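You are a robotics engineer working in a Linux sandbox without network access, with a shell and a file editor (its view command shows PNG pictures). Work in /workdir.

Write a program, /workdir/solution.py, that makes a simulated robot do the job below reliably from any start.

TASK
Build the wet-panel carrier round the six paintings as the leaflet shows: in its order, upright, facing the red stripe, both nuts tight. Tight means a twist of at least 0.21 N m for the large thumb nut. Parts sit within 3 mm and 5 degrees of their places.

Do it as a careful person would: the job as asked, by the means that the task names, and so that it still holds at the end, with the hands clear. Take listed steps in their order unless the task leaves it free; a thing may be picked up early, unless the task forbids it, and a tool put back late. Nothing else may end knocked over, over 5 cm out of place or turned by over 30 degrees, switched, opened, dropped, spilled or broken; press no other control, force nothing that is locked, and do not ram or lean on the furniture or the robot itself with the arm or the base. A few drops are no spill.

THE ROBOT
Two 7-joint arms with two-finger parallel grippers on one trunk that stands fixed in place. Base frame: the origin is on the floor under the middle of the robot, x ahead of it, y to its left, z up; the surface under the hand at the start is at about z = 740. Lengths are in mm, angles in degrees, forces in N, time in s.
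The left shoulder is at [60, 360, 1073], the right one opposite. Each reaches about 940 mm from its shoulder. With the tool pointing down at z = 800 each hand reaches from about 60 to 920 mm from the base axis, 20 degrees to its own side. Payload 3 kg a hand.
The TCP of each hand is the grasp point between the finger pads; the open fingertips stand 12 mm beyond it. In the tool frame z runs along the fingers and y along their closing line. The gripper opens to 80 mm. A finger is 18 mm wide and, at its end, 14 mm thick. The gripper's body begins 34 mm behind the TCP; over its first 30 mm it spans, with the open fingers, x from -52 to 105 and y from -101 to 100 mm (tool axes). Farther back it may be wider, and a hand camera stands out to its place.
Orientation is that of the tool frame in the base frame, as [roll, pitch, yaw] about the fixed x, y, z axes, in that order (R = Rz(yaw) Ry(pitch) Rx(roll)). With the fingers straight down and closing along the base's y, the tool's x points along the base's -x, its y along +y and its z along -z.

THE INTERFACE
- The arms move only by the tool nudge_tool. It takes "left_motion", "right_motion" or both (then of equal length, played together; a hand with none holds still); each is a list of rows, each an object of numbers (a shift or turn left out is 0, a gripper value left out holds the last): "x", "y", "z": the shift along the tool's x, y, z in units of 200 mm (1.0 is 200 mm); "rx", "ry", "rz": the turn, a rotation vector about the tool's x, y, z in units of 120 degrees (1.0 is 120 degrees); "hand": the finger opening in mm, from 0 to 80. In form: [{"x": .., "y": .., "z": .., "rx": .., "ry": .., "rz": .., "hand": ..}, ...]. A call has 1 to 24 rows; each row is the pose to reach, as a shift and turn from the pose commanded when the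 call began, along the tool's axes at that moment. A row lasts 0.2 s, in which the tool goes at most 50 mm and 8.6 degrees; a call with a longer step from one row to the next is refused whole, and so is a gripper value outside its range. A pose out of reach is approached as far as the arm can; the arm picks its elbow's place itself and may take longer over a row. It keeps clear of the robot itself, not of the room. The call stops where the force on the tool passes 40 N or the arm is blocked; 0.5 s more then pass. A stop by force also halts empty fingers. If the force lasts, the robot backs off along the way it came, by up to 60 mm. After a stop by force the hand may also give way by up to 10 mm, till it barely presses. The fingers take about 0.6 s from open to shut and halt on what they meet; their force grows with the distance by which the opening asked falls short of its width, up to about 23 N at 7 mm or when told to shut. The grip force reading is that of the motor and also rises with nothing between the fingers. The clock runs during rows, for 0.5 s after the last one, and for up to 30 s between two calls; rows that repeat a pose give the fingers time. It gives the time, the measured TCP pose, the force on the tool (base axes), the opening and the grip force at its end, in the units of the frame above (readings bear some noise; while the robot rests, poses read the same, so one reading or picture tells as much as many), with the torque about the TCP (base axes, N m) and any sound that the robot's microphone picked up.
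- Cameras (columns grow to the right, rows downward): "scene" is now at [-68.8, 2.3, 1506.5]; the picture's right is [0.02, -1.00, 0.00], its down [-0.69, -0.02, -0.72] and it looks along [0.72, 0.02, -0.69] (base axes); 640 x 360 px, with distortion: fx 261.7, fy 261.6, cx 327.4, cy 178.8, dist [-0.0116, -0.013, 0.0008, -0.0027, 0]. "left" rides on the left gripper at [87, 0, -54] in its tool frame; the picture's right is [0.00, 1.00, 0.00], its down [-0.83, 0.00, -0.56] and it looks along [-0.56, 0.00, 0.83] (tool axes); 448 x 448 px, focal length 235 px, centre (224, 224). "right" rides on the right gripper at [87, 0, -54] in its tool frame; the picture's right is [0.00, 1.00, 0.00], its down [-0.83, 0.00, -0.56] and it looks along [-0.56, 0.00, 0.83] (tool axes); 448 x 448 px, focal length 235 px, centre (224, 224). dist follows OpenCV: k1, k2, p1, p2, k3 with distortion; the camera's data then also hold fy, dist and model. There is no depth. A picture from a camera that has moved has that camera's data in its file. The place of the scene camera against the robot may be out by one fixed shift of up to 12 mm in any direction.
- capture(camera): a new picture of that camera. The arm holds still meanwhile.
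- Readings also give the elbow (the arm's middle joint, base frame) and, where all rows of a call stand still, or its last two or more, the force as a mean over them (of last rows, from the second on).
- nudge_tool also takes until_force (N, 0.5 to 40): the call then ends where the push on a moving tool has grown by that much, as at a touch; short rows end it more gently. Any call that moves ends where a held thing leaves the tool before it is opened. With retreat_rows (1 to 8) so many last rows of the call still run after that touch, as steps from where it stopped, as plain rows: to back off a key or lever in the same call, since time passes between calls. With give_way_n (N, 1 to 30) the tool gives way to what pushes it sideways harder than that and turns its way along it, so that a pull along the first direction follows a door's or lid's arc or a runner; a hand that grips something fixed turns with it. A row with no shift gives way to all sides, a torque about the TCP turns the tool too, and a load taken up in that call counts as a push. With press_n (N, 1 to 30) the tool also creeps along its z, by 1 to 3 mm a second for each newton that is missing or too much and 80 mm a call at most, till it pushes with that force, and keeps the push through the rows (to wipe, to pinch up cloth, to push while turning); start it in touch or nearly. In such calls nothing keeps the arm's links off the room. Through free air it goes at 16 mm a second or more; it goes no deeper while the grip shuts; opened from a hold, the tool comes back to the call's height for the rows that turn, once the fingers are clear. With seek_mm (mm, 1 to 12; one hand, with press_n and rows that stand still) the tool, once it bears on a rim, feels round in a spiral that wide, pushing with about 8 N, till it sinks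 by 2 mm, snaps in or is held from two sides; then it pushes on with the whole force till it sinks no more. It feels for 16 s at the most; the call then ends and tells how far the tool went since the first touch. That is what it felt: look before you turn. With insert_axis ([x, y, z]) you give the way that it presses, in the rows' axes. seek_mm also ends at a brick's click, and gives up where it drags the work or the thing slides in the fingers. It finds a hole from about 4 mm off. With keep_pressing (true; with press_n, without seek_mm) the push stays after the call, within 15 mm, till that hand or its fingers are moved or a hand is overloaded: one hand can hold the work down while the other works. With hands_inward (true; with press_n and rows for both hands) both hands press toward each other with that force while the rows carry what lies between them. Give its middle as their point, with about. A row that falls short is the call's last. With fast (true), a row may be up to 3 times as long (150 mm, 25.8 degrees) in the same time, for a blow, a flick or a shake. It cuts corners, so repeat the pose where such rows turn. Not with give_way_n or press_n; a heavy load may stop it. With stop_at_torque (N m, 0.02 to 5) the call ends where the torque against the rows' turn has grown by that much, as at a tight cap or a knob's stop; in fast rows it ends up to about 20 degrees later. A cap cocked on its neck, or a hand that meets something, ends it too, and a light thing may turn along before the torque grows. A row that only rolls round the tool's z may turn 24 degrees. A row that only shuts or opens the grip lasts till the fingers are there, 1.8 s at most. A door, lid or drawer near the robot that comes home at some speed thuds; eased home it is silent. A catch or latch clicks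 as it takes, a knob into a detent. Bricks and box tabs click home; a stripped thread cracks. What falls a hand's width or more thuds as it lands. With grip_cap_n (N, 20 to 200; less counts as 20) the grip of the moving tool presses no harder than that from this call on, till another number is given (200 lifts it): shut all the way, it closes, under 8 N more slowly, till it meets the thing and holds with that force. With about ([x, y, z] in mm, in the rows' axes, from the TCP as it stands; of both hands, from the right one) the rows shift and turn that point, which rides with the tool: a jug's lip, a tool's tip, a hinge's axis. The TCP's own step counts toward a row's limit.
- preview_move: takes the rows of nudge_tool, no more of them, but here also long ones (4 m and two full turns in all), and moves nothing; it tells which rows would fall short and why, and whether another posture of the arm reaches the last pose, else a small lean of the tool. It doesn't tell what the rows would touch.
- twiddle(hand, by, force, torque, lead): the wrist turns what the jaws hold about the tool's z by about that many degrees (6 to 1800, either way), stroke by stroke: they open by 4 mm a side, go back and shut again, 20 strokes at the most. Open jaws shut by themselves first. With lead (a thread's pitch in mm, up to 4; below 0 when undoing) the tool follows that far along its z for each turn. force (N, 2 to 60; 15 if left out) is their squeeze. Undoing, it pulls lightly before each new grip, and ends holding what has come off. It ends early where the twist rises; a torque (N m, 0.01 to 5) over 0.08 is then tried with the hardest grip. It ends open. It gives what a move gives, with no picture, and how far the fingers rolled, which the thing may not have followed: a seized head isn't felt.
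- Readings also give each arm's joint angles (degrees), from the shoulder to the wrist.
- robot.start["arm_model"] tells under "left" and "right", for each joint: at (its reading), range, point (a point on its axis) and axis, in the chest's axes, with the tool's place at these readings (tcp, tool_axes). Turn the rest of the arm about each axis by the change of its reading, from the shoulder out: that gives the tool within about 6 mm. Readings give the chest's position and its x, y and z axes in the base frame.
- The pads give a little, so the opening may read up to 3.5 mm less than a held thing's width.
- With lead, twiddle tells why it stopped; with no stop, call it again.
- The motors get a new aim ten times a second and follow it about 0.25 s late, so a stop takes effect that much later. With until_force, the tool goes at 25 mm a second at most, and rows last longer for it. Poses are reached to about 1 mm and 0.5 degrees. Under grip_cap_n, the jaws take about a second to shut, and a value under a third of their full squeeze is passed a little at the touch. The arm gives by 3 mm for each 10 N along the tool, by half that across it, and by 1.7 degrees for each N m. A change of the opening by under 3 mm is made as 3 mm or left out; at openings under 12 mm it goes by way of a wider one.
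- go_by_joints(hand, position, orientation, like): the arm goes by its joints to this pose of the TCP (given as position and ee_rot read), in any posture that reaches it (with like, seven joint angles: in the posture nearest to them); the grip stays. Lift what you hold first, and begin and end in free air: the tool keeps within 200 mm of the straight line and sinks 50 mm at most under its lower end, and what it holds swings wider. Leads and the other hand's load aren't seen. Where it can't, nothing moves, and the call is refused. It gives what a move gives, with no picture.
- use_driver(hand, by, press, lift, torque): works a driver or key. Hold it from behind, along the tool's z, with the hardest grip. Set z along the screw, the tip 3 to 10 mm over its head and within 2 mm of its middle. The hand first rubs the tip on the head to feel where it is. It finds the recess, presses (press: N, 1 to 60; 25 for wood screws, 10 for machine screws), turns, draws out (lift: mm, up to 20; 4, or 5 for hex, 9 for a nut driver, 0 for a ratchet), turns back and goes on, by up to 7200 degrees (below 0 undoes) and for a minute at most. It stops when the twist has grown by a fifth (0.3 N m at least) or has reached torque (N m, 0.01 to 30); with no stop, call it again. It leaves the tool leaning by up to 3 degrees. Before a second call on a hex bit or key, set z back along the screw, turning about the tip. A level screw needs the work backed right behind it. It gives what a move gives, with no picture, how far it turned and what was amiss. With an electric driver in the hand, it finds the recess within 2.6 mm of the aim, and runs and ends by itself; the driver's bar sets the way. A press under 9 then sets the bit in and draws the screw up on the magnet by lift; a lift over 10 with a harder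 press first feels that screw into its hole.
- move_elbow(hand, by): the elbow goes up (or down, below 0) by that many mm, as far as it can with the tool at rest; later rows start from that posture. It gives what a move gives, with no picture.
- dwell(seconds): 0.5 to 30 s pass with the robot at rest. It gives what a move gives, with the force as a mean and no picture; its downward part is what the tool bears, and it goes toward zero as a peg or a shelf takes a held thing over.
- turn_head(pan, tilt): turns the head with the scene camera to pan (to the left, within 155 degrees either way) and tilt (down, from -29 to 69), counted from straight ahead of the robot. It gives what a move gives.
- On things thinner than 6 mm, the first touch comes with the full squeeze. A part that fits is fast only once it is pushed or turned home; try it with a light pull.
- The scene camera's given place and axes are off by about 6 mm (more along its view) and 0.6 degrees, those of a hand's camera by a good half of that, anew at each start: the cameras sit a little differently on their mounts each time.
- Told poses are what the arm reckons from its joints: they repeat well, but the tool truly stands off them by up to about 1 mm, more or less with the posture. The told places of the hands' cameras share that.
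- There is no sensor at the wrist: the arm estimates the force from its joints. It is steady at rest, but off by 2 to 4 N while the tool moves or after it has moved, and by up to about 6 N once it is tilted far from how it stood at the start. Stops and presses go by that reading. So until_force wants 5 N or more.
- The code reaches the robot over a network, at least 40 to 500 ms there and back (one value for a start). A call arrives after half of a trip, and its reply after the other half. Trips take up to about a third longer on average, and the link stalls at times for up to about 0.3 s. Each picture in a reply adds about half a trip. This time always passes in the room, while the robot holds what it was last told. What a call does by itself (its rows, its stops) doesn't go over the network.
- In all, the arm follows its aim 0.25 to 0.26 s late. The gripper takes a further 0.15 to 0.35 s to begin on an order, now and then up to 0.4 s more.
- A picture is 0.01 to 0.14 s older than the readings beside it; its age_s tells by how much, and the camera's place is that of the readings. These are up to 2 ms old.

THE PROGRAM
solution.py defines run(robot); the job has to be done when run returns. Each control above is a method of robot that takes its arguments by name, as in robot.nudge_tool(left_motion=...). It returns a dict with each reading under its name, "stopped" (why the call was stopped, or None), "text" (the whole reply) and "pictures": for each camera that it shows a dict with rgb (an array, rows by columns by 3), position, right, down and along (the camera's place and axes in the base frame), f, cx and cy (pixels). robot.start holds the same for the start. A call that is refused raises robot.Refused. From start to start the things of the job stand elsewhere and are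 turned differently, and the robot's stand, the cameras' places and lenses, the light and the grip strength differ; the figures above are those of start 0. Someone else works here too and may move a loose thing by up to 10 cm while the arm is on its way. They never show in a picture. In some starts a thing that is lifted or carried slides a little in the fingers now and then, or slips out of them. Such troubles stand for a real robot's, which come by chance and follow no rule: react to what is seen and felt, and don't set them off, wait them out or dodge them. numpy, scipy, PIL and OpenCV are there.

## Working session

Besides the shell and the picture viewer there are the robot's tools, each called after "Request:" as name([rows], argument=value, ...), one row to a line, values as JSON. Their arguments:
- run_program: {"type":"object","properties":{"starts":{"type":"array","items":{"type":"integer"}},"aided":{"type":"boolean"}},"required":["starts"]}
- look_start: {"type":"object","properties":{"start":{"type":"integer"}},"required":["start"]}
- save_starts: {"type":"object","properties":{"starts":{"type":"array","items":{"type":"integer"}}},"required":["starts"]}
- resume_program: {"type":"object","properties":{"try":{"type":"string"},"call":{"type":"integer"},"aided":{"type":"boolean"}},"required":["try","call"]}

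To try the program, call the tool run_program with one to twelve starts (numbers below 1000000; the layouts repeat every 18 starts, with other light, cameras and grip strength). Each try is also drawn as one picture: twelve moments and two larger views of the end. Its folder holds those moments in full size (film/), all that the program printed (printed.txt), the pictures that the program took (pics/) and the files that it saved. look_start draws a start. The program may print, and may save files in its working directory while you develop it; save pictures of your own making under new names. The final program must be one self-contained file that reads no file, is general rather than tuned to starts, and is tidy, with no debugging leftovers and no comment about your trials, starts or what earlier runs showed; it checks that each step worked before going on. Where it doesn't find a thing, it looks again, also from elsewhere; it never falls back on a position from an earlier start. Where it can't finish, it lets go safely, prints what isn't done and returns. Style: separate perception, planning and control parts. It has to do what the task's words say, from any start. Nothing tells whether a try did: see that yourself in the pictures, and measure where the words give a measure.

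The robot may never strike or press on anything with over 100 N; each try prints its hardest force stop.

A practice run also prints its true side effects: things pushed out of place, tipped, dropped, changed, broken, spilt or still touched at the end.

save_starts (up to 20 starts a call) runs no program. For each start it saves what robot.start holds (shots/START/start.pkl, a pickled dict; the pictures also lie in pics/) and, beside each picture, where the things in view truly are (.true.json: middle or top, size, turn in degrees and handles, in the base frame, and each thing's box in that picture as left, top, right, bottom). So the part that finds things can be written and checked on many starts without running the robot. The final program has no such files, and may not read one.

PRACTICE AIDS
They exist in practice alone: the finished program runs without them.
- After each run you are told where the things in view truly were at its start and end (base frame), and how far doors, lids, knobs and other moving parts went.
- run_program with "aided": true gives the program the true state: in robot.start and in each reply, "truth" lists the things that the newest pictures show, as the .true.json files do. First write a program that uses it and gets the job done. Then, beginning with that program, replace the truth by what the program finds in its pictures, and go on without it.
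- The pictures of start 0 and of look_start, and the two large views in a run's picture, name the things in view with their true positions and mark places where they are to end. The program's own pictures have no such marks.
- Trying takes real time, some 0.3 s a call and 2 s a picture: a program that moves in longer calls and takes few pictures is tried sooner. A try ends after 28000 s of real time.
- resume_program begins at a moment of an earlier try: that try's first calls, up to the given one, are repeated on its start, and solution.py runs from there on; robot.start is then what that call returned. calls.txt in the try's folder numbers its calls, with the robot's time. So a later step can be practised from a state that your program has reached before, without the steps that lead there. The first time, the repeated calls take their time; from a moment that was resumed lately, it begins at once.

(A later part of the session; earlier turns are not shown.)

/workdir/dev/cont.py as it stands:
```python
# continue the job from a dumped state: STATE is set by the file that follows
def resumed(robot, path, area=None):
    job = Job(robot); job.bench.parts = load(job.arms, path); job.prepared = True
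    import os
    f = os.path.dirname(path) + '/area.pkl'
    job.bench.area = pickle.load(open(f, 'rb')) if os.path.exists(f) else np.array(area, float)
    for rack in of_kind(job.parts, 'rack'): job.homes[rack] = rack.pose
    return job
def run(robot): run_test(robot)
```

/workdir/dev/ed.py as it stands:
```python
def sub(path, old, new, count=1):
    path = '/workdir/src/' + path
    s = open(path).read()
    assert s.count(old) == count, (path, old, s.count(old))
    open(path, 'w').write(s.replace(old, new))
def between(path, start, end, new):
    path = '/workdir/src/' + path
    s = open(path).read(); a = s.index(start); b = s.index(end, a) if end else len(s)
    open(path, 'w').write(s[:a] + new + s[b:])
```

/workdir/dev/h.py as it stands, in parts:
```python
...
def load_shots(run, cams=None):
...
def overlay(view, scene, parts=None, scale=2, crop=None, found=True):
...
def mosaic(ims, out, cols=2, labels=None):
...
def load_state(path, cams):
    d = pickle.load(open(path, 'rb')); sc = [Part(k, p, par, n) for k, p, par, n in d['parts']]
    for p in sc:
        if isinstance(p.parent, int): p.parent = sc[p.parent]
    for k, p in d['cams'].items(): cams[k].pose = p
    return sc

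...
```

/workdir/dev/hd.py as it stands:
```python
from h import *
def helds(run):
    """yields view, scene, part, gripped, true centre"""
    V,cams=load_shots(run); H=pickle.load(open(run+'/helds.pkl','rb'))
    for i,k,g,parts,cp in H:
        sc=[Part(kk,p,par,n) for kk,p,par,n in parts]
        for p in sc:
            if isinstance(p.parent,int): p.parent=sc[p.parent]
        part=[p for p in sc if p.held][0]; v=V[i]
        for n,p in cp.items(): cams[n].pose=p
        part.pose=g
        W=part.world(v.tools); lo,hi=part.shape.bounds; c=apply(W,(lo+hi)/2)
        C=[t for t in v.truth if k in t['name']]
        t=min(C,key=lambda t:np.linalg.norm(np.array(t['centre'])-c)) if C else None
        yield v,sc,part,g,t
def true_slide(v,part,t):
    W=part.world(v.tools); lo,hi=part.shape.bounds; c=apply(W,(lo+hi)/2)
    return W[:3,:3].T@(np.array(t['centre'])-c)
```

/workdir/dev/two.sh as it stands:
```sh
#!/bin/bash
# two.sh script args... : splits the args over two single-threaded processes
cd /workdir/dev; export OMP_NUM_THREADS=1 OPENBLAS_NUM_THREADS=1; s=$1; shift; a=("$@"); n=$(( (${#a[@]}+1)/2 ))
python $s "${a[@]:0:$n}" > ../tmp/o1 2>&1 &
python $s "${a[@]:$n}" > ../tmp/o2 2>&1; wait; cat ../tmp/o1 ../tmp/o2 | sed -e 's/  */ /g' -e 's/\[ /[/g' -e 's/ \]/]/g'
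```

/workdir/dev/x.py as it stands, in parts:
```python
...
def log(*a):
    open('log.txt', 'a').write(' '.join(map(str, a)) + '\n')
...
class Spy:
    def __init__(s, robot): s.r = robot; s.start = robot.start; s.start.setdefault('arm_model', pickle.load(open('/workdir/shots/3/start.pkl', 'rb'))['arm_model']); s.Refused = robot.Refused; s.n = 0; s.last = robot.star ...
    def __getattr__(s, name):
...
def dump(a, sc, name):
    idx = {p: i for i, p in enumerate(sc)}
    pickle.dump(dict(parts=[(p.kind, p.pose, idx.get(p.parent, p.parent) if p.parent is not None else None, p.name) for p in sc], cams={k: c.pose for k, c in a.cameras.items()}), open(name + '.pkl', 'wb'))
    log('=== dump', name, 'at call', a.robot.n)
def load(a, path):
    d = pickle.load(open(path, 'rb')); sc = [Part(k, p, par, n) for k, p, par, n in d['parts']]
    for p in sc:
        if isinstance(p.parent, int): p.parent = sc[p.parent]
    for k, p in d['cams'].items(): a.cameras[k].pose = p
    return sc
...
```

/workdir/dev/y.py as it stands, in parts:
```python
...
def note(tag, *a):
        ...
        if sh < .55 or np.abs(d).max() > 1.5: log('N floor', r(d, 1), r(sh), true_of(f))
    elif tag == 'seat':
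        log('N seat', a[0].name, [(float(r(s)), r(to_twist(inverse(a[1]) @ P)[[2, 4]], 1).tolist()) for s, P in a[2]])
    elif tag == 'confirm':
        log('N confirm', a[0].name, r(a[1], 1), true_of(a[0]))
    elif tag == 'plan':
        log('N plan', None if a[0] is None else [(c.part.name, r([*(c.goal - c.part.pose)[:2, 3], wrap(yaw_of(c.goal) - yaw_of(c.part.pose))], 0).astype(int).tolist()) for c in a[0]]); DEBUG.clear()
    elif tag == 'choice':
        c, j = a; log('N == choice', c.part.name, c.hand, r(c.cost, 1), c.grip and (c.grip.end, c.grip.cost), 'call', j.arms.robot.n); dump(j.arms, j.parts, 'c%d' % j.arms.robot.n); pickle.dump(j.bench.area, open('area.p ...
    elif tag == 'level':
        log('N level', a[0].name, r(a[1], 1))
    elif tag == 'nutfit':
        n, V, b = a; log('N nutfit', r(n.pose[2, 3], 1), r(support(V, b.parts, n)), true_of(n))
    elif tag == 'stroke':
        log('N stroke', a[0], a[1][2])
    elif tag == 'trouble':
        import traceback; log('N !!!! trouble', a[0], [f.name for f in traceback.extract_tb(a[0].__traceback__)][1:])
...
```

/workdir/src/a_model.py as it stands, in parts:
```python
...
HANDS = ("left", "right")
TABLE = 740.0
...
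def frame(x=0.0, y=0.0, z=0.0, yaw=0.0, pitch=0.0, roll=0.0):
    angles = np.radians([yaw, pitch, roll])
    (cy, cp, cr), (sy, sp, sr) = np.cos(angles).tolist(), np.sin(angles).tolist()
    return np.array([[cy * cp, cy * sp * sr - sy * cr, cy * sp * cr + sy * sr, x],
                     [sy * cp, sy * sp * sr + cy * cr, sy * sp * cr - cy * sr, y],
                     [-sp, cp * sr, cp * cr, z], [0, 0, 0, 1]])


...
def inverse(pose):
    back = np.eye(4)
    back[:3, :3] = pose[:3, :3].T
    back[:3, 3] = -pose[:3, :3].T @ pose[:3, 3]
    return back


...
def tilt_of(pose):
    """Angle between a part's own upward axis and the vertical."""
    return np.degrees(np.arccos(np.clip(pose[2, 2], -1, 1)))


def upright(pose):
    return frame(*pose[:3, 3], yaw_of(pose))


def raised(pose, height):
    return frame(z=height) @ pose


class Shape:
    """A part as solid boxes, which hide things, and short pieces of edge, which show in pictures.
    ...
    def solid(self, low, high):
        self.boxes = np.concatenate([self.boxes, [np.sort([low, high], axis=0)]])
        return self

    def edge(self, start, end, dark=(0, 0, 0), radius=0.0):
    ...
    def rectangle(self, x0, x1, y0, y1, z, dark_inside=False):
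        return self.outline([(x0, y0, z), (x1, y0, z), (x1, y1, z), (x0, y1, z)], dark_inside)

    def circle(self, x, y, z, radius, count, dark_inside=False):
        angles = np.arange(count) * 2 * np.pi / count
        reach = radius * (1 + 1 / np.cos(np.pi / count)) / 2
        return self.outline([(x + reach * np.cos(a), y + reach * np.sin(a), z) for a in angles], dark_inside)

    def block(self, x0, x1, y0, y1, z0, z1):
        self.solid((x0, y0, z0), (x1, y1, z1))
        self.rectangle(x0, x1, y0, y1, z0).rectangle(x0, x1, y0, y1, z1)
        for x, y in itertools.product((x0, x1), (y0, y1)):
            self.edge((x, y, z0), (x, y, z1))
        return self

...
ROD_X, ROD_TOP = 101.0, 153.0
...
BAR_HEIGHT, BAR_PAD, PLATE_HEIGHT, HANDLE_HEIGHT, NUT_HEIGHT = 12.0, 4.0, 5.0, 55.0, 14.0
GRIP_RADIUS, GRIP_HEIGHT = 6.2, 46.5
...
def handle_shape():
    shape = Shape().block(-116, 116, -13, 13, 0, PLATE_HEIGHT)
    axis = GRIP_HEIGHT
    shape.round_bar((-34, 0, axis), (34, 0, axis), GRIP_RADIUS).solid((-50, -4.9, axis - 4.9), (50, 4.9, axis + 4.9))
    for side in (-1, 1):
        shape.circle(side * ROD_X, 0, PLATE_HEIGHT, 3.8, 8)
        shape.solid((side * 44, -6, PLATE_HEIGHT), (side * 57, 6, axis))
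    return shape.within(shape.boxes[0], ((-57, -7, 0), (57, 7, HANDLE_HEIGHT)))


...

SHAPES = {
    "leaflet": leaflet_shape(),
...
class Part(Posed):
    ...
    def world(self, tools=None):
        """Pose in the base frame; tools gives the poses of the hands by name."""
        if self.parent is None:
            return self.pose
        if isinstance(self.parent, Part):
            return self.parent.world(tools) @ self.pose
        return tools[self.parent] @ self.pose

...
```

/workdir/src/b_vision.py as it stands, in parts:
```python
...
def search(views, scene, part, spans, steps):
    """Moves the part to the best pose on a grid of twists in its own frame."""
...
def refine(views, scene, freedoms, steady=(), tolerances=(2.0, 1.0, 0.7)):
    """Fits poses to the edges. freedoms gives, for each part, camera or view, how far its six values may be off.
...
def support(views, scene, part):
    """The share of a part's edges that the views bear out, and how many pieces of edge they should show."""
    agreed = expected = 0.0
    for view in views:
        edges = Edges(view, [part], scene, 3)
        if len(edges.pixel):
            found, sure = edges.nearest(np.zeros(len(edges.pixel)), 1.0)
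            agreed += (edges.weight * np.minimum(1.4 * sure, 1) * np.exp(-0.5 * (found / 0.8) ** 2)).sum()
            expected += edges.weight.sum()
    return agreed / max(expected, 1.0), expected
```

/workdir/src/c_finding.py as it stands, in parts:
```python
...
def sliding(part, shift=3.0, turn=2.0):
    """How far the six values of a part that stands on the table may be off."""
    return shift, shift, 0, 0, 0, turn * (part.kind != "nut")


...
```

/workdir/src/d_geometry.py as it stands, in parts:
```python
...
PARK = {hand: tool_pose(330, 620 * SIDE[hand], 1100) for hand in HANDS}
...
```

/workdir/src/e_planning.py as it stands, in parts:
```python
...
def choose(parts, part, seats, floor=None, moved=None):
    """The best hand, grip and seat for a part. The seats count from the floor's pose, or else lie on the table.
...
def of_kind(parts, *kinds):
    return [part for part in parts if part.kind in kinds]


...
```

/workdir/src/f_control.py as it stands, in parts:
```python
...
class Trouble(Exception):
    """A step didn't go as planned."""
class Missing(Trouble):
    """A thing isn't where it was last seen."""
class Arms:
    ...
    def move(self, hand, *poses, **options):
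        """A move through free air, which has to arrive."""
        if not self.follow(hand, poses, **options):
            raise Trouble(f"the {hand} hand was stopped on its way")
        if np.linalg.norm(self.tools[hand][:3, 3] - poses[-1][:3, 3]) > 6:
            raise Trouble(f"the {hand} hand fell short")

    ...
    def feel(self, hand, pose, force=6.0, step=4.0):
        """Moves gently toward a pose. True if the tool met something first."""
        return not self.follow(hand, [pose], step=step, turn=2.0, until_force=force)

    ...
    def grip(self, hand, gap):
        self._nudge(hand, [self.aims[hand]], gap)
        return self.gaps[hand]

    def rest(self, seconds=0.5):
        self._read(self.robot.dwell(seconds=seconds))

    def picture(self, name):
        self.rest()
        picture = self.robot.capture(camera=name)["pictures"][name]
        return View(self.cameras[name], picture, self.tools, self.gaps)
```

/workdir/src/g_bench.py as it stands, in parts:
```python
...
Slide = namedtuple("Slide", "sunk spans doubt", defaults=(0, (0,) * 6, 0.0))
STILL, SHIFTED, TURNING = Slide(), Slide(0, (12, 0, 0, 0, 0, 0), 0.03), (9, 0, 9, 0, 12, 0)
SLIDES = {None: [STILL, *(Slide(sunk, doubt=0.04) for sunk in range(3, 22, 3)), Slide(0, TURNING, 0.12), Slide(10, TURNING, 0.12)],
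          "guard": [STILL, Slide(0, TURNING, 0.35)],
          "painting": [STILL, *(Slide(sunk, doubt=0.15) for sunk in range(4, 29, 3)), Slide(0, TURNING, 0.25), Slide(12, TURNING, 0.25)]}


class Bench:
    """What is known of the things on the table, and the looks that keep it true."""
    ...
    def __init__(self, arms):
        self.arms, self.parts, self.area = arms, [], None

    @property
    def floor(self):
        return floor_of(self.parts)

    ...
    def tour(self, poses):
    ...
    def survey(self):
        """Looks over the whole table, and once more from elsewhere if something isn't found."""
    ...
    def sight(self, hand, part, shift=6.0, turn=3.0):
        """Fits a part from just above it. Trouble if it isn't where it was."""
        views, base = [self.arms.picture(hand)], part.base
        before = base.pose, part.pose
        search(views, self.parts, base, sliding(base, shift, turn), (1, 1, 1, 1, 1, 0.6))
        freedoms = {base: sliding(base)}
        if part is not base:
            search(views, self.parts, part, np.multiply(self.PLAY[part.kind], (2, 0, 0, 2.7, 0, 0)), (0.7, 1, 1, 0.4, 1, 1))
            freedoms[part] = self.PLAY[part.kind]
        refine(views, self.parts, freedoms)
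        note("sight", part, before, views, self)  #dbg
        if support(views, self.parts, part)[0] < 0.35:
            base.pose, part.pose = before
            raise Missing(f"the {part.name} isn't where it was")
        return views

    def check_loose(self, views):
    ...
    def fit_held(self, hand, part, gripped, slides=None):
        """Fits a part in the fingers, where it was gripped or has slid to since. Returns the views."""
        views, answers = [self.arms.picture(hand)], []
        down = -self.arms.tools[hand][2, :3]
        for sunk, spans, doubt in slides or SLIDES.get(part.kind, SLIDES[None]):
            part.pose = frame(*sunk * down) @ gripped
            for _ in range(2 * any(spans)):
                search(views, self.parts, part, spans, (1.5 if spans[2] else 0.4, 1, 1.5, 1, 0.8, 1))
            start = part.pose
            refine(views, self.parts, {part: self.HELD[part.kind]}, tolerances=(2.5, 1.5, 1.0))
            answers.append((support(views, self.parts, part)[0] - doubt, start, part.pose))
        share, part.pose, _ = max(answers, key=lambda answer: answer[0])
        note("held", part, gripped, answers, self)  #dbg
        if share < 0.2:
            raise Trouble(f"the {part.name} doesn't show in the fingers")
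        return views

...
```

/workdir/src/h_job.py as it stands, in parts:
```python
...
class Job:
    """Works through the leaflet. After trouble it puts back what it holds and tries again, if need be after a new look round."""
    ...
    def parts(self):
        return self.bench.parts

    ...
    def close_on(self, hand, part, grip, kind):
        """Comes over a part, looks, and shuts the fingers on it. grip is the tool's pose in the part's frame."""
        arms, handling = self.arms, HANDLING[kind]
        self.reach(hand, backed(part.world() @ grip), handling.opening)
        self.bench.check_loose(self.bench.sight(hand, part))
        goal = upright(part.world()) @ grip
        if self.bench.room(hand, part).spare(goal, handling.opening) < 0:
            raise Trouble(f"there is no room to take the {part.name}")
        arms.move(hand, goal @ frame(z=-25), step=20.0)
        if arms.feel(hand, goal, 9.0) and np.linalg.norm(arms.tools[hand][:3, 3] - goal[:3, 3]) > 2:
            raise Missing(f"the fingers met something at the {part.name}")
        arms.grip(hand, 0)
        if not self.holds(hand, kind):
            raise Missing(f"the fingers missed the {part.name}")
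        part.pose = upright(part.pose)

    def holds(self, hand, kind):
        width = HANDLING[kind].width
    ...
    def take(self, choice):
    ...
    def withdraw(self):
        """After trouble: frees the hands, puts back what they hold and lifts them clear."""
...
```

```bash
cd /workdir/dev; python - <<'E'
from ed import *
sub('b_vision.py', '''    return agreed / max(expected, 1.0), expected
''', '''    return agreed / max(expected, 1.0), expected


def evidence(views, scene, part):
    """How many more of a part's pieces of edge the views bear out than belie."""
    share, amount = support(views, scene, part)
    return (2 * share - 1) * amount


def search_along(views, scene, part):
    """Moves a long part along its length to where its ends and holes fit best."""
    start, answers = part.pose, []
    for shift in range(-110, 111, 10):
        part.pose = start @ frame(x=shift)
        search(views, scene, part, (5, 1, 0, 0, 0, 0), (0.7, 0.5, 1, 1, 1, 1))
        answers.append((evidence(views, scene, part) - 1.5 * (shift != 0), part.pose))
    part.pose = max(answers, key=lambda answer: answer[0])[1]
''')
E
cat > t61.py <<'E'
from h import *
import re,time
# lengthwise search on recorded looks at bar and handle, with false starts
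for run in sys.argv[1:]:
    run='/workdir/runs/'+run
    V,cams=load_shots(run); L=open(run+'/log.txt').read().split('\n'); st=None; out=[]
    for i,l in enumerate(L):
        if l.startswith('=== dump'): st=l.split()[2]
        m=re.match(r'N sight (bar|handle)',l)
        if not m or not st: continue
        k=int(re.search(r'shot (\d+)',next(x for x in L[i::-1] if 'capture' in x))[1])
        sc=load_state(run+'/'+st+'.pkl',cams); p=of_kind(sc,m[1])[0]
        if p.parent is not None: continue
        v=V[k]; t=[t for t in v.truth if m[1] in t['name']][0]
        true=frame(*t['centre'][:2],TABLE,t['yaw']); res=[]
        for s in (0,20,-20,50,-50,90,-90):
            p.pose=true@frame(x=s,y=1.5,yaw=.5); t0=time.time()
            search([v],sc,p,sliding(p,6,3),(1,1,1,1,1,.6)); refine([v],sc,{p:sliding(p)})
            search_along([v],sc,p); refine([v],sc,{p:sliding(p)})
            res.append('%.0f/%.2f'%((inverse(true)@p.pose)[0,3],support([v],sc,p)[0]))
        print(os.path.basename(run),m[1],k,' '.join(res),'%.1fs'%(time.time()-t0),flush=True)
E
./two.sh t61.py $(cd ../runs; ls -d 048_* 045_start1{08,09,12,18,19,20})
```

```text
045_start108 bar 81 -0/0.95 -0/0.95 -0/0.95 -0/0.95 -0/0.95 -0/0.95 -0/0.95 0.4s
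045_start108 handle 86 -0/0.86 -0/0.86 -0/0.86 -0/0.86 -0/0.86 -0/0.86 -0/0.86 0.4s
045_start109 bar 69 1/0.86 1/0.86 1/0.86 1/0.86 1/0.86 1/0.86 1/0.86 0.4s
045_start109 handle 74 -0/0.82 -0/0.82 -0/0.82 -0/0.82 -0/0.82 -0/0.82 -0/0.82 0.5s
045_start112 bar 86 -0/0.90 -0/0.90 -0/0.90 -0/0.90 -0/0.90 -0/0.90 -0/0.90 0.5s
045_start112 handle 91 -1/0.87 -1/0.87 -1/0.87 -1/0.87 -1/0.87 -1/0.87 -1/0.87 0.6s
045_start118 bar 79 0/0.98 0/0.97 0/0.98 0/0.98 0/0.98 0/0.98 0/0.98 0.4s
045_start118 handle 84 -0/0.88 -0/0.88 29/0.85 29/0.85 2/0.80 29/0.85 -0/0.88 0.6s
045_start119 bar 77 -1/0.96 -1/0.96 -1/0.96 -1/0.96 -1/0.96 -1/0.96 -1/0.96 0.5s
045_start119 handle 82 38/0.79 50/0.79 58/0.75 50/0.79 58/0.75 50/0.79 1/0.80 0.5s
045_start120 bar 92 -1/0.88 -1/0.88 -1/0.88 -1/0.88 -1/0.88 -1/0.88 -1/0.88 0.4s
045_start120 handle 97 0/0.84 0/0.84 -7/0.80 0/0.84 0/0.84 148/0.39 -57/0.54 0.4s
048_start110 bar 101 0/0.95 0/0.95 0/0.95 0/0.95 0/0.95 0/0.95 0/0.95 0.4s
048_start110 handle 109 -0/0.86 -0/0.86 -0/0.86 -0/0.86 -0/0.86 -0/0.86 -0/0.86 0.4s
048_start110 handle 127 -51/0.27 -52/0.43 -52/0.43 42/0.29 -52/0.43 182/0.27 -52/0.43 0.4s
048_start110 handle 164 0/0.00 20/0.00 -20/0.00 50/0.00 -50/0.00 90/0.00 -90/0.00 0.1s
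048_start110 handle 177 0/0.00 20/0.00 -20/0.00 50/0.00 -50/0.00 90/0.00 -90/0.00 0.1s
048_start111 bar 101 0/0.76 0/0.76 0/0.77 0/0.76 0/0.76 0/0.76 0/0.76 0.4s
048_start111 bar 103 1/0.77 1/0.78 1/0.77 1/0.78 1/0.77 1/0.77 1/0.78 0.5s
048_start111 bar 116 0/0.84 0/0.84 0/0.84 0/0.84 0/0.84 0/0.84 0/0.84 0.4s
048_start111 handle 122 1/0.87 1/0.87 1/0.87 1/0.87 1/0.87 1/0.87 -18/0.80 0.4s
048_start111 handle 127 1/0.89 8/0.84 1/0.89 1/0.89 1/0.89 1/0.89 1/0.89 0.4s
048_start113 bar 82 0/0.70 0/0.70 0/0.70 0/0.70 0/0.70 0/0.70 0/0.70 0.4s
048_start113 handle 88 0/0.87 0/0.87 0/0.87 0/0.87 -50/0.59 0/0.87 -102/0.49 0.5s
048_start114 bar 84 -0/0.93 -0/0.93 -0/0.93 -0/0.93 -0/0.93 -0/0.93 -0/0.93 0.4s
048_start114 bar 86 0/0.97 0/0.97 0/0.97 0/0.97 0/0.97 0/0.97 0/0.97 0.4s
048_start114 bar 99 0/0.97 0/0.97 0/0.97 0/0.97 0/0.97 0/0.97 0/0.97 0.4s
048_start114 handle 105 0/0.91 0/0.91 0/0.91 0/0.91 0/0.91 0/0.91 0/0.91 0.4s
048_start114 handle 107 1/0.85 1/0.85 1/0.85 2/0.89 1/0.85 1/0.85 2/0.89 0.4s
048_start114 handle 137 2/0.87 2/0.87 2/0.87 2/0.87 2/0.87 2/0.87 2/0.87 0.4s
048_start115 bar 96 1/0.59 1/0.59 1/0.59 1/0.59 1/0.59 1/0.59 1/0.59 0.4s
048_start115 handle 102 0/0.86 0/0.86 27/0.86 0/0.86 0/0.86 28/0.87 0/0.86 0.5s
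048_start116 bar 92 -1/0.87 -1/0.87 -1/0.87 -1/0.87 0/0.85 0/0.85 -1/0.87 0.5s
048_start116 handle 98 0/0.83 0/0.83 0/0.83 0/0.83 0/0.83 52/0.51 0/0.83 0.6s
048_start117 bar 76 0/0.93 0/0.93 0/0.93 0/0.93 0/0.93 0/0.93 0/0.93 0.4s
048_start117 handle 82 -0/0.80 -0/0.80 -33/0.78 -0/0.80 -0/0.80 -24/0.77 -0/0.80 0.4s
048_start122 bar 78 -0/0.80 -0/0.80 -0/0.80 -0/0.80 -0/0.80 -0/0.79 -0/0.80 0.4s
048_start122 handle 84 -40/0.84 -19/0.80 -19/0.80 -33/0.82 -19/0.80 -19/0.80 -26/0.79 0.4s
048_start123 bar 80 1/0.81 1/0.81 1/0.81 1/0.81 1/0.81 1/0.81 1/0.81 0.4s
048_start123 handle 86 -0/0.83 -1/0.82 -20/0.83 -20/0.83 -20/0.83 109/0.44 -1/0.82 0.4s
048_start124 bar 76 -0/0.91 -0/0.91 -0/0.91 -0/0.91 35/0.72 -0/0.91 -0/0.91 0.4s
048_start124 handle 82 -3/0.84 -1/0.89 -3/0.84 -1/0.89 -1/0.89 -3/0.84 -3/0.84 0.4s
048_start125 bar 85 1/0.96 1/0.96 1/0.96 1/0.96 1/0.96 1/0.96 1/0.96 0.4s
048_start125 handle 91 0/0.84 -1/0.81 0/0.84 0/0.84 0/0.84 0/0.84 0/0.84 0.4s
```

```bash
cd /workdir/dev; cat > t62.py <<'E'
from h import *
ims=[]
for run,k in (('045_start119',82),('048_start122',84),('048_start123',86),('045_start118',84)):
    run='/workdir/runs/'+run
    V,cams=load_shots(run); st=sorted(glob.glob(run+'/c*.pkl'),key=lambda f:abs(int(os.path.basename(f)[1:-4])-int(V[k].tag)))[0]
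    sc=load_state(st,cams); p=of_kind(sc,'handle')[0]; v=V[k]; t=[t for t in v.truth if 'handle' in t['name']][0]
    p.parent=None; p.pose=frame(*t['centre'][:2],TABLE,t['yaw'])
    ims.append(overlay(v,sc,[p],scale=2,crop=(110,0,340,448)))
mosaic(ims,'../tmp/m1.png',4)
E
python t62.py
```

```text
(no output)
```

View /workdir/tmp/m1.png

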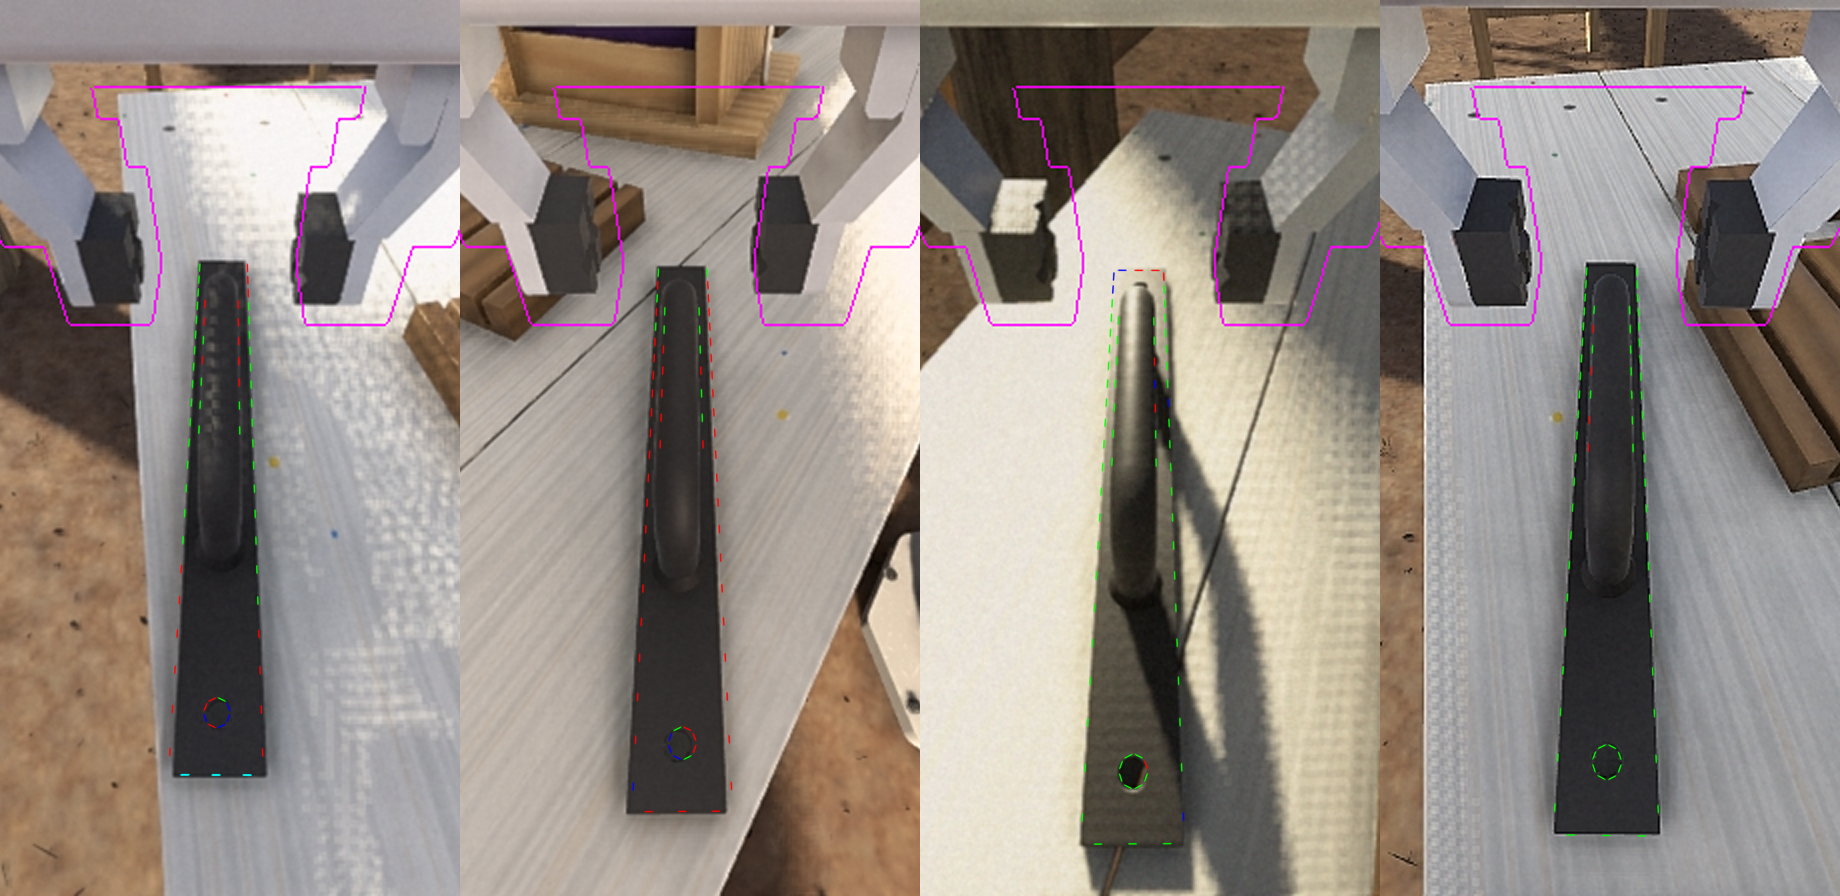

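```bash
cd /workdir/dev; python - <<'E'
from ed import *
sub('a_model.py', '''    shape = Shape().block(-116, 116, -13, 13, 0, PLATE_HEIGHT)
    axis = GRIP_HEIGHT
''', '''    """Little but the plate's ends tells where the handle lies along its length, so they count several times."""
    shape = Shape().solid((-116, -13, 0), (116, 13, PLATE_HEIGHT)).rectangle(-116, 116, -13, 13, PLATE_HEIGHT)
    axis = GRIP_HEIGHT
''')
sub('a_model.py', '''        shape.circle(side * ROD_X, 0, PLATE_HEIGHT, 3.8, 8)
''', '''        shape.edge((-116, side * 13, 0), (116, side * 13, 0)).circle(side * ROD_X, 0, PLATE_HEIGHT, 3.8, 8)
        for _ in range(3):
            shape.edge((side * 116, -13, PLATE_HEIGHT), (side * 116, 13, PLATE_HEIGHT))
''')
E
./two.sh t61.py $(cd ../runs; ls -d 048_* 045_start1{08,09,12,18,19,20}) | grep handle
```

```text
045_start108 handle 86 -0/0.87 -0/0.87 -0/0.87 -0/0.88 -0/0.88 -0/0.87 -0/0.87 0.4s
045_start109 handle 74 -0/0.84 -0/0.84 -0/0.84 -0/0.84 -0/0.84 -0/0.84 -0/0.84 0.4s
045_start112 handle 91 -1/0.88 -1/0.88 -1/0.88 -1/0.88 -1/0.88 -1/0.88 -1/0.88 0.4s
045_start118 handle 84 -0/0.89 -0/0.89 -0/0.89 -0/0.89 -0/0.89 -0/0.89 -0/0.89 0.4s
045_start119 handle 82 1/0.83 1/0.83 50/0.73 1/0.83 1/0.83 1/0.83 1/0.83 0.4s
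045_start120 handle 97 3/0.79 3/0.79 3/0.79 3/0.79 0/0.82 174/0.34 -67/0.50 0.4s
048_start110 handle 109 -1/0.77 -1/0.77 -0/0.83 -0/0.83 -1/0.77 -0/0.83 -1/0.77 0.4s
048_start110 handle 127 75/0.44 -51/0.46 -51/0.48 56/0.37 -157/0.50 162/0.44 -51/0.47 0.4s
048_start110 handle 164 0/0.00 20/0.00 -20/0.00 50/0.00 -50/0.00 90/0.00 -90/0.00 0.1s
048_start110 handle 177 0/0.00 20/0.00 -20/0.00 50/0.00 -50/0.00 90/0.00 -90/0.00 0.1s
048_start111 handle 122 1/0.88 1/0.88 1/0.88 1/0.88 1/0.88 1/0.88 1/0.88 0.4s
048_start111 handle 127 1/0.90 1/0.90 1/0.90 1/0.90 1/0.90 1/0.90 1/0.90 0.4s
048_start113 handle 88 0/0.89 0/0.89 0/0.89 0/0.89 -73/0.58 0/0.89 0/0.59 0.4s
048_start114 handle 105 0/0.88 0/0.88 0/0.88 0/0.88 0/0.88 0/0.88 0/0.88 0.4s
048_start114 handle 107 2/0.88 2/0.88 2/0.88 2/0.88 2/0.88 2/0.88 2/0.88 0.3s
048_start114 handle 137 2/0.86 2/0.86 2/0.86 2/0.86 2/0.86 2/0.86 2/0.86 0.3s
048_start115 handle 102 0/0.87 0/0.87 0/0.87 0/0.87 0/0.87 0/0.87 0/0.87 0.4s
048_start116 handle 98 0/0.79 0/0.79 0/0.79 0/0.79 0/0.79 58/0.52 -14/0.76 0.3s
048_start117 handle 82 -0/0.84 -0/0.84 -0/0.84 -0/0.84 -0/0.84 -0/0.84 -0/0.84 0.4s
048_start122 handle 84 -1/0.88 -1/0.88 -1/0.88 -1/0.88 -40/0.73 -1/0.88 -1/0.88 0.4s
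048_start123 handle 86 -0/0.77 -20/0.82 0/0.82 0/0.82 -20/0.82 0/0.57 -20/0.82 0.4s
048_start124 handle 82 -3/0.82 4/0.78 4/0.78 -0/0.87 -3/0.82 -0/0.87 7/0.77 0.3s
048_start125 handle 91 0/0.81 -2/0.75 13/0.77 0/0.81 0/0.81 0/0.81 0/0.81 0.4s
```

```bash
cd /workdir/dev; python - <<'E'
from ed import *
between('b_vision.py','def search_along',None,'''def search_along(views, scene, part):
    """Fits a long part that may also have been moved along its length."""
    start, answers = part.pose, []
    for shift in range(-108, 109, 12):
        part.pose = start @ frame(x=shift)
        search(views, scene, part, (7, 5, 0, 0, 0, 3), (0.7, 1, 1, 1, 1, 0.6))
        refine(views, scene, {part: (2, 2, 0, 0, 0, 2)}, tolerances=(1.5, 1.0))
        answers.append((evidence(views, scene, part) - 4 * (shift != 0), part.pose))
    part.pose = max(answers, key=lambda answer: answer[0])[1]
''')
E
sed -i 's/search(\[v\],sc,p,sliding(p,6,3),(1,1,1,1,1,.6)); refine(\[v\],sc,{p:sliding(p)})/pass/' t61.py
./two.sh t61.py $(cd ../runs; ls -d 048_* 045_start1{08,09,12,18,19,20}) | awk '{ok=1; for(i=4;i<=10;i++){split($i,a,"/"); if(a[1]>2||a[1]<-2) ok=0} if(!ok) print}'
```

```text
045_start120 handle 97 3/0.79 3/0.79 3/0.79 3/0.79 3/0.79 0/0.82 0/0.82 0.6s
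048_start110 handle 127 -69/0.41 -69/0.40 -51/0.49 -51/0.48 -51/0.49 162/0.48 -166/0.57 0.6s
048_start110 handle 164 0/0.00 20/0.00 -20/0.00 50/0.00 -50/0.00 90/0.00 -90/0.00 0.2s
048_start110 handle 177 0/0.00 20/0.00 -20/0.00 50/0.00 -50/0.00 90/0.00 -90/0.00 0.2s
048_start123 handle 86 -1/0.77 -20/0.82 -20/0.82 -1/0.77 -20/0.82 -1/0.77 -1/0.77 0.6s
048_start124 handle 82 -3/0.82 -3/0.82 -3/0.82 -3/0.82 -3/0.82 -0/0.87 -0/0.87 0.5s
```

```bash
cd /workdir/dev; python - <<'E'
from ed import *
sub('a_model.py','''SHAPES = {''','''LONG = ("bar", "handle")
SHAPES = {''')
sub('g_bench.py','''for sunk in range(4, 29, 3)), Slide(0, TURNING, 0.25), Slide(12, TURNING, 0.25)]}
''','''for sunk in range(4, 29, 3)), Slide(0, TURNING, 0.25), Slide(12, TURNING, 0.25)]}
SLIDES["bar"] = SLIDES[None] + [SHIFTED]
SLIDES["handle"] = SLIDES["bar"] + [Slide(0, (2, 0, 0, 20, 0, 0), 0.08)]
''')
sub('g_bench.py','''        self.arms, self.parts, self.area = arms, [], None
''','''        self.arms, self.parts, self.area = arms, [], None
        self.doubted = set()
''')
sub('g_bench.py','''        """Fits a part from just above it. Trouble if it isn't where it was."""
        views, base = [self.arms.picture(hand)], part.base
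        before = base.pose, part.pose
        search(views, self.parts, base, sliding(base, shift, turn), (1, 1, 1, 1, 1, 0.6))
''','''        """Fits a part from just above it. Trouble if it isn't where it was; less will do once a survey has borne it out."""
        views, base = [self.arms.picture(hand)], part.base
        before = base.pose, part.pose
        if part.kind in LONG:
            search_along(views, self.parts, part)
        else:
            search(views, self.parts, base, sliding(base, shift, turn), (1, 1, 1, 1, 1, 0.6))
''')
sub('g_bench.py','''        if support(views, self.parts, part)[0] < 0.35:
            base.pose, part.pose = before
            raise Missing(f"the {part.name} isn't where it was")
        return views
''','''        if support(views, self.parts, part)[0] < (0.35 if part in self.doubted else 0.53 if part is base else 0.6):
            base.pose, part.pose = before
            self.doubted.add(part)
            raise Missing(f"the {part.name} isn't where it was")
        self.doubted.discard(part)
        return views

    def check_along(self, hand, part):
        """Trouble if a long part between the fingers has been moved along its length, which they can't feel."""
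        pose = part.pose
        search_along([self.arms.picture(hand)], self.parts, part)
        shift, part.pose = np.linalg.norm((part.pose - pose)[:2, 3]), pose
        note("along", part, shift)  #dbg
        if shift > 7:
            raise Trouble(f"the {part.name} has been moved")
''')
sub('h_job.py','''        part.pose = upright(part.pose)

''','''        if kind in LONG:
            self.bench.check_along(hand, part)
        part.pose = upright(part.pose)

''')
E
cat > t63.py <<'E'
from hd import *
class A: pass
for run in sys.argv[1:]:
    run='/workdir/runs/'+run; out=[]
    for v,sc,part,g,t in helds(run):
        if part.kind not in LONG or t is None: continue
        a=A(); a.picture=lambda h:v; a.tools=v.tools; b=Bench(a); b.parts=sc
        try: b.fit_held(part.parent,part,g)
        except Trouble: out.append('T'); continue
        refine([v],sc,{part:Bench.HELD[part.kind]})
        d=true_slide(v,part,t); e=tilt_of(part.world(v.tools))-t['tilt']
        s=support([v],sc,part)[0]
        if np.abs(d).max()>2.5 or abs(e)>2.5 or t['tilt']>3: out.append('%s@%s %s tilt %.0f err %.0f s%.2f'%(part.kind,v.tag,np.round(d),t['tilt'],e,s))
        else: out.append('.')
    print(os.path.basename(run),' '.join(out),flush=True)
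E
./two.sh t63.py $(cd ../runs; ls -d 048_* 046_* | while read r; do [ -f $r/helds.pkl ] && echo $r; done)
```

```text
046_start110 . . . .
046_start111 handle@64 [-1. -18. 19.] tilt 105 err -93 s0.30 handle@68 [2. -17. 20.] tilt 105 err -96 s0.30
046_start113 . . . . handle@487 [0. 0. 1.] tilt 16 err 1 s0.83 handle@491 [-18. -6. 6.] tilt 20 err -20 s0.48 handle@494 [-14. -9. 20.] tilt 26 err -15 s0.61 handle@498 [-12. -10. 16.] tilt 24 err -14 s0.50 handle@502 [-13. -10. 11.] tilt 26 err -15 s0.42 handle@506 [-18. -10. 21.] tilt 28 err -21 s0.69 handle@510 [-14. -8. 27.] tilt 30 err -23 s0.66 handle@516 [-11. -11. 42.] tilt 33 err -13 s0.48
046_start114 . . . . handle@503 [-1. 14. 5.] tilt 47 err -47 s0.27 handle@508 [-11. 12. 5.] tilt 47 err -46 s0.66 handle@511 [-4. 14. 12.] tilt 47 err -40 s0.45
046_start115 handle@64 [2. -15. 8.] tilt 57 err -57 s0.26 handle@67 [-6. -15. 5.] tilt 58 err -51 s0.34
046_start116 . . . . . . . .
046_start117 . . . . T T
046_start121 handle@64 [1. 11. 3.] tilt 36 err -36 s0.28 T T handle@75 [-1. 11. 8.] tilt 36 err -33 s0.36 handle@79 [2. 10. 3.] tilt 36 err -36 s0.32 T
046_start122 . . . . T T
046_start123 . . . . handle@453 [-0. 16. 8.] tilt 57 err -57 s0.35 handle@458 [-13. 17. 17.] tilt 59 err -54 s0.62 handle@461 [10. 16. -1.] tilt 59 err -52 s0.35 handle@466 [-5. 17. 16.] tilt 66 err -66 s0.64
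046_start124 . . . . T T
046_start125 . . . . handle@478 [-0. 16. 7.] tilt 54 err -53 s0.22 handle@481 [-0. 16. 7.] tilt 55 err -55 s0.20
048_start110 bar@64 [87. -2. -2.] tilt 0 err 0 s0.22 bar@67 [88. -1. -1.] tilt 0 err 0 s0.19 bar@70 [88. -1. -2.] tilt 0 err 0 s0.17 bar@76 [81. -1. -2.] tilt 0 err 0 s0.16 . . . . . . . handle@620 [2. 0. 2.] tilt 8 err -1 s0.43 handle@623 [-4. 8. 4.] tilt 18 err -11 s0.43 handle@629 [9. 7. -23.] tilt 25 err -24 s0.79 handle@633 [9. 7. -22.] tilt 24 err -24 s0.75 handle@641 [9. 8. -35.] tilt 24 err -23 s0.60 handle@645 [9. 7. -22.] tilt 24 err -24 s0.74 handle@649 [10. 8. -22.] tilt 24 err -23 s0.79 handle@653 [9. 8. -32.] tilt 24 err -23 s0.99 handle@659 [10. 11. -34.] tilt 39 err -35 s1.00 handle@662 [10. 17. -22.] tilt 74 err -74 s0.10 handle@666 [8. 17. -11.] tilt 77 err -76 s0.72 handle@670 [8. 17. -10.] tilt 77 err -76 s0.84 handle@676 [9. 17. -11.] tilt 77 err -76 s0.72 handle@680 [8. 17. -11.] tilt 77 err -77 s0.64 handle@684 [8. 17. -10.] tilt 77 err -73 s1.00 handle@688 [8. 17. -10.] tilt 77 err -74 s0.91
048_start111 . . . . . . . . . . . . . . . . . . . . . handle@699 [-1. 1. 13.] tilt 0 err 0 s0.90
048_start113 . . . . . . . handle@523 [-0. -1. 15.] tilt 0 err 0 s0.91
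048_start114 . . . . . . handle@608 [-20. 0. 1.] tilt 0 err 1 s0.69 handle@613 [-19. -1. -2.] tilt 1 err -0 s0.60 handle@616 [-20. -2. 0.] tilt 0 err 0 s0.69 handle@622 [-17. -1. 4.] tilt 7 err -1 s0.46 handle@626 [-6. -1. 5.] tilt 0 err 3 s0.82 handle@632 [-16. -1. 2.] tilt 0 err 1 s0.45 handle@636 [-16. -2. 3.] tilt 0 err 2 s0.44 handle@646 [-17. -1. 3.] tilt 0 err 2 s0.46 handle@650 [-17. -1. 3.] tilt 0 err 2 s0.46 handle@659 [-17. -1. 3.] tilt 0 err 2 s0.45 handle@663 [-17. -2. 3.] tilt 0 err 2 s0.45 handle@670 [-18. -1. 3.] tilt 0 err 2 s0.46 handle@674 [-8. -1. 6.] tilt 2 err 1 s0.60 handle@680 [-7. -1. 4.] tilt 0 err 2 s0.56 handle@687 [-6. 0. 5.] tilt 2 err 0 s0.61 handle@690 [-6. 1. 6.] tilt 0 err 0 s0.61 handle@694 [-7. 1. 1.] tilt 0 err 0 s0.96 . . . .
048_start115 . . . . . . . . . bar@565 [1. -1. -0.] tilt 8 err -1 s0.85 . . . . . .
048_start116 . . . . . . . . . . . .
048_start117 bar@450 [-31. -1. 1.] tilt 0 err 1 s0.39 bar@455 [-49. -0. 1.] tilt 0 err 1 s0.58 bar@458 [-51. 1. 1.] tilt 1 err 0 s0.62 bar@463 [-48. 1. 22.] tilt 13 err -12 s0.43 . . . handle@497 [-7. 1. 2.] tilt 4 err -1 s0.41 handle@501 [-15. 0. 1.] tilt 4 err -4 s0.54 handle@506 [2. 1. 2.] tilt 4 err -2 s0.74 handle@510 [3. 1. 5.] tilt 4 err -3 s0.49 handle@518 [3. -0. 5.] tilt 4 err -3 s0.34 handle@522 [1. 1. 11.] tilt 5 err -3 s0.48 handle@530 [0. -1. 26.] tilt 5 err -5 s0.56 handle@534 [1. 1. 25.] tilt 5 err -1 s0.61 handle@546 [-3. -1. 26.] tilt 4 err -3 s0.35
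048_start121 . . . .
048_start122 . . . . . . . .
048_start123 . bar@485 [-1. 0. -4.] tilt 3 err -3 s0.47 . . . . . .
048_start124 . . . . . . . handle@491 [2. 0. 22.] tilt 1 err 0 s0.77
048_start125 . . . . . . . .
```

```bash
cd /workdir/dev; python - <<'E'
from ed import *
sub('g_bench.py','''        down = -self.arms.tools[hand][2, :3]
''','''        down, usual = -self.arms.tools[hand][2, :3], support(views, self.parts, part)[1]
''')
sub('g_bench.py','''            answers.append((support(views, self.parts, part)[0] - doubt, start, part.pose))
''','''            share, amount = support(views, self.parts, part)
            answers.append((share * amount / max(amount, 0.8 * usual, 1) - doubt, start, part.pose))
''')
s=open('x.py').read()
s=s.replace("s.start.setdefault('arm_model', pickle.load(open('/workdir/shots/3/start.pkl', 'rb'))['arm_model']);","'arm_model' in s.start or s.start.update(arm_model=pickle.load(open('/workdir/shots/3/start.pkl', 'rb'))['arm_model']);")
open('x.py','w').write(s)
E
./two.sh t63.py 048_start110 048_start111 048_start113 048_start124 | cut -c1-700
cat > e60.py <<'E'
# practice only: let parts fall on purpose, to see how they come to lie
def test(robot):
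    job = Job(robot); a, b = job.arms, job.bench
    for hand in HANDS: a.move(hand, raised(a.tools[hand], max(1080 - a.tools[hand][2, 3], 0)), PARK[hand])
    b.survey(); pickle.dump(b.area, open('area.pkl', 'wb'))
    rng = np.random.default_rng(int(abs(b.floor.pose[0, 3] * 1000)))
    racks = of_kind(job.parts, 'rack'); rng.shuffle(racks)
    pick = lambda L: L[rng.integers(len(L))]
    # the guard of the first rack goes out of the way as it would in the job
    victims = [pick(of_kind(job.parts, 'wall')), [p for p in job.parts if p.parent is racks[0] and p.kind == 'guard'][0],
               pick([p for p in job.parts if p.parent is racks[1] and p.kind == 'painting']), of_kind(job.parts, 'handle')[0], pick(of_kind(job.parts, 'bar', 'nut'))]
    rng.shuffle(victims); dropped = []
    for p in victims:
        c = choose(job.parts, p, [p.world()])
        if c.hand is None: log('N skip', p.name); continue
        try:
            job.take(c); h = c.hand
            off = p.world(a.tools)[:3, 0 if p.kind == 'wall' else 1] * rng.choice([-1, 1]) * rng.uniform(3, 7)
            a.move(h, raised(a.aims[h], rng.uniform(90, 150))); a.move(h, frame(*off) @ a.aims[h])
            a.grip(h, a.gaps[h] + 8); a.rest(1.0)
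        except Trouble as e:
            log('N trouble', e); job.withdraw(); continue
        p.parent, p.pose = job.origin; dropped.append(job.parts.index(p))
        log('N dropped', p.name, 'call', robot.n, p.world()[:3, 3]); dump(a, job.parts, 'c%d' % robot.n); pickle.dump(dropped, open('d%d.pkl' % robot.n, 'wb'))
        a.move(h, raised(a.aims[h], 30))
    b.tour(b.TOURS[0]); dump(a, job.parts, 'end'); pickle.dump(dropped, open('dend.pkl', 'wb'))
E
./mk.sh dev/y.py dev/cont.py dev/e60.py
```

```text
048_start110 bar@64 [87. -2. -2.] tilt 0 err 0 s0.22 bar@67 [88. -1. -1.] tilt 0 err 0 s0.19 bar@70 [88. -1. -2.] tilt 0 err 0 s0.17 bar@76 [81. -1. -2.] tilt 0 err 0 s0.16 . . . . . . . handle@620 [2. 0. 2.] tilt 8 err -1 s0.43 handle@623 [-4. 8. 4.] tilt 18 err -11 s0.43 handle@629 [9. 7. -23.] tilt 25 err -24 s0.79 handle@633 [9. 7. -22.] tilt 24 err -24 s0.75 handle@641 [9. 7. -22.] tilt 24 err -24 s0.77 handle@645 [9. 7. -22.] tilt 24 err -24 s0.74 handle@649 [10. 8. -22.] tilt 24 err -23 s0.79 handle@653 [8. 8. -21.] tilt 24 err -24 s0.77 handle@659 [10. 4. -32.] tilt 39 err -4 s0.50 handle@662 [10. 17. -22.] tilt 74 err -74 s0.10 handle@666 [8. 17. -11.] tilt 77 err -76 s0.72 handle@6
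048_start111 . . . . . . . . . . . . . . . . . . . . . .
048_start113 . . . . . . . .
048_start124 . . . . . . . .
```

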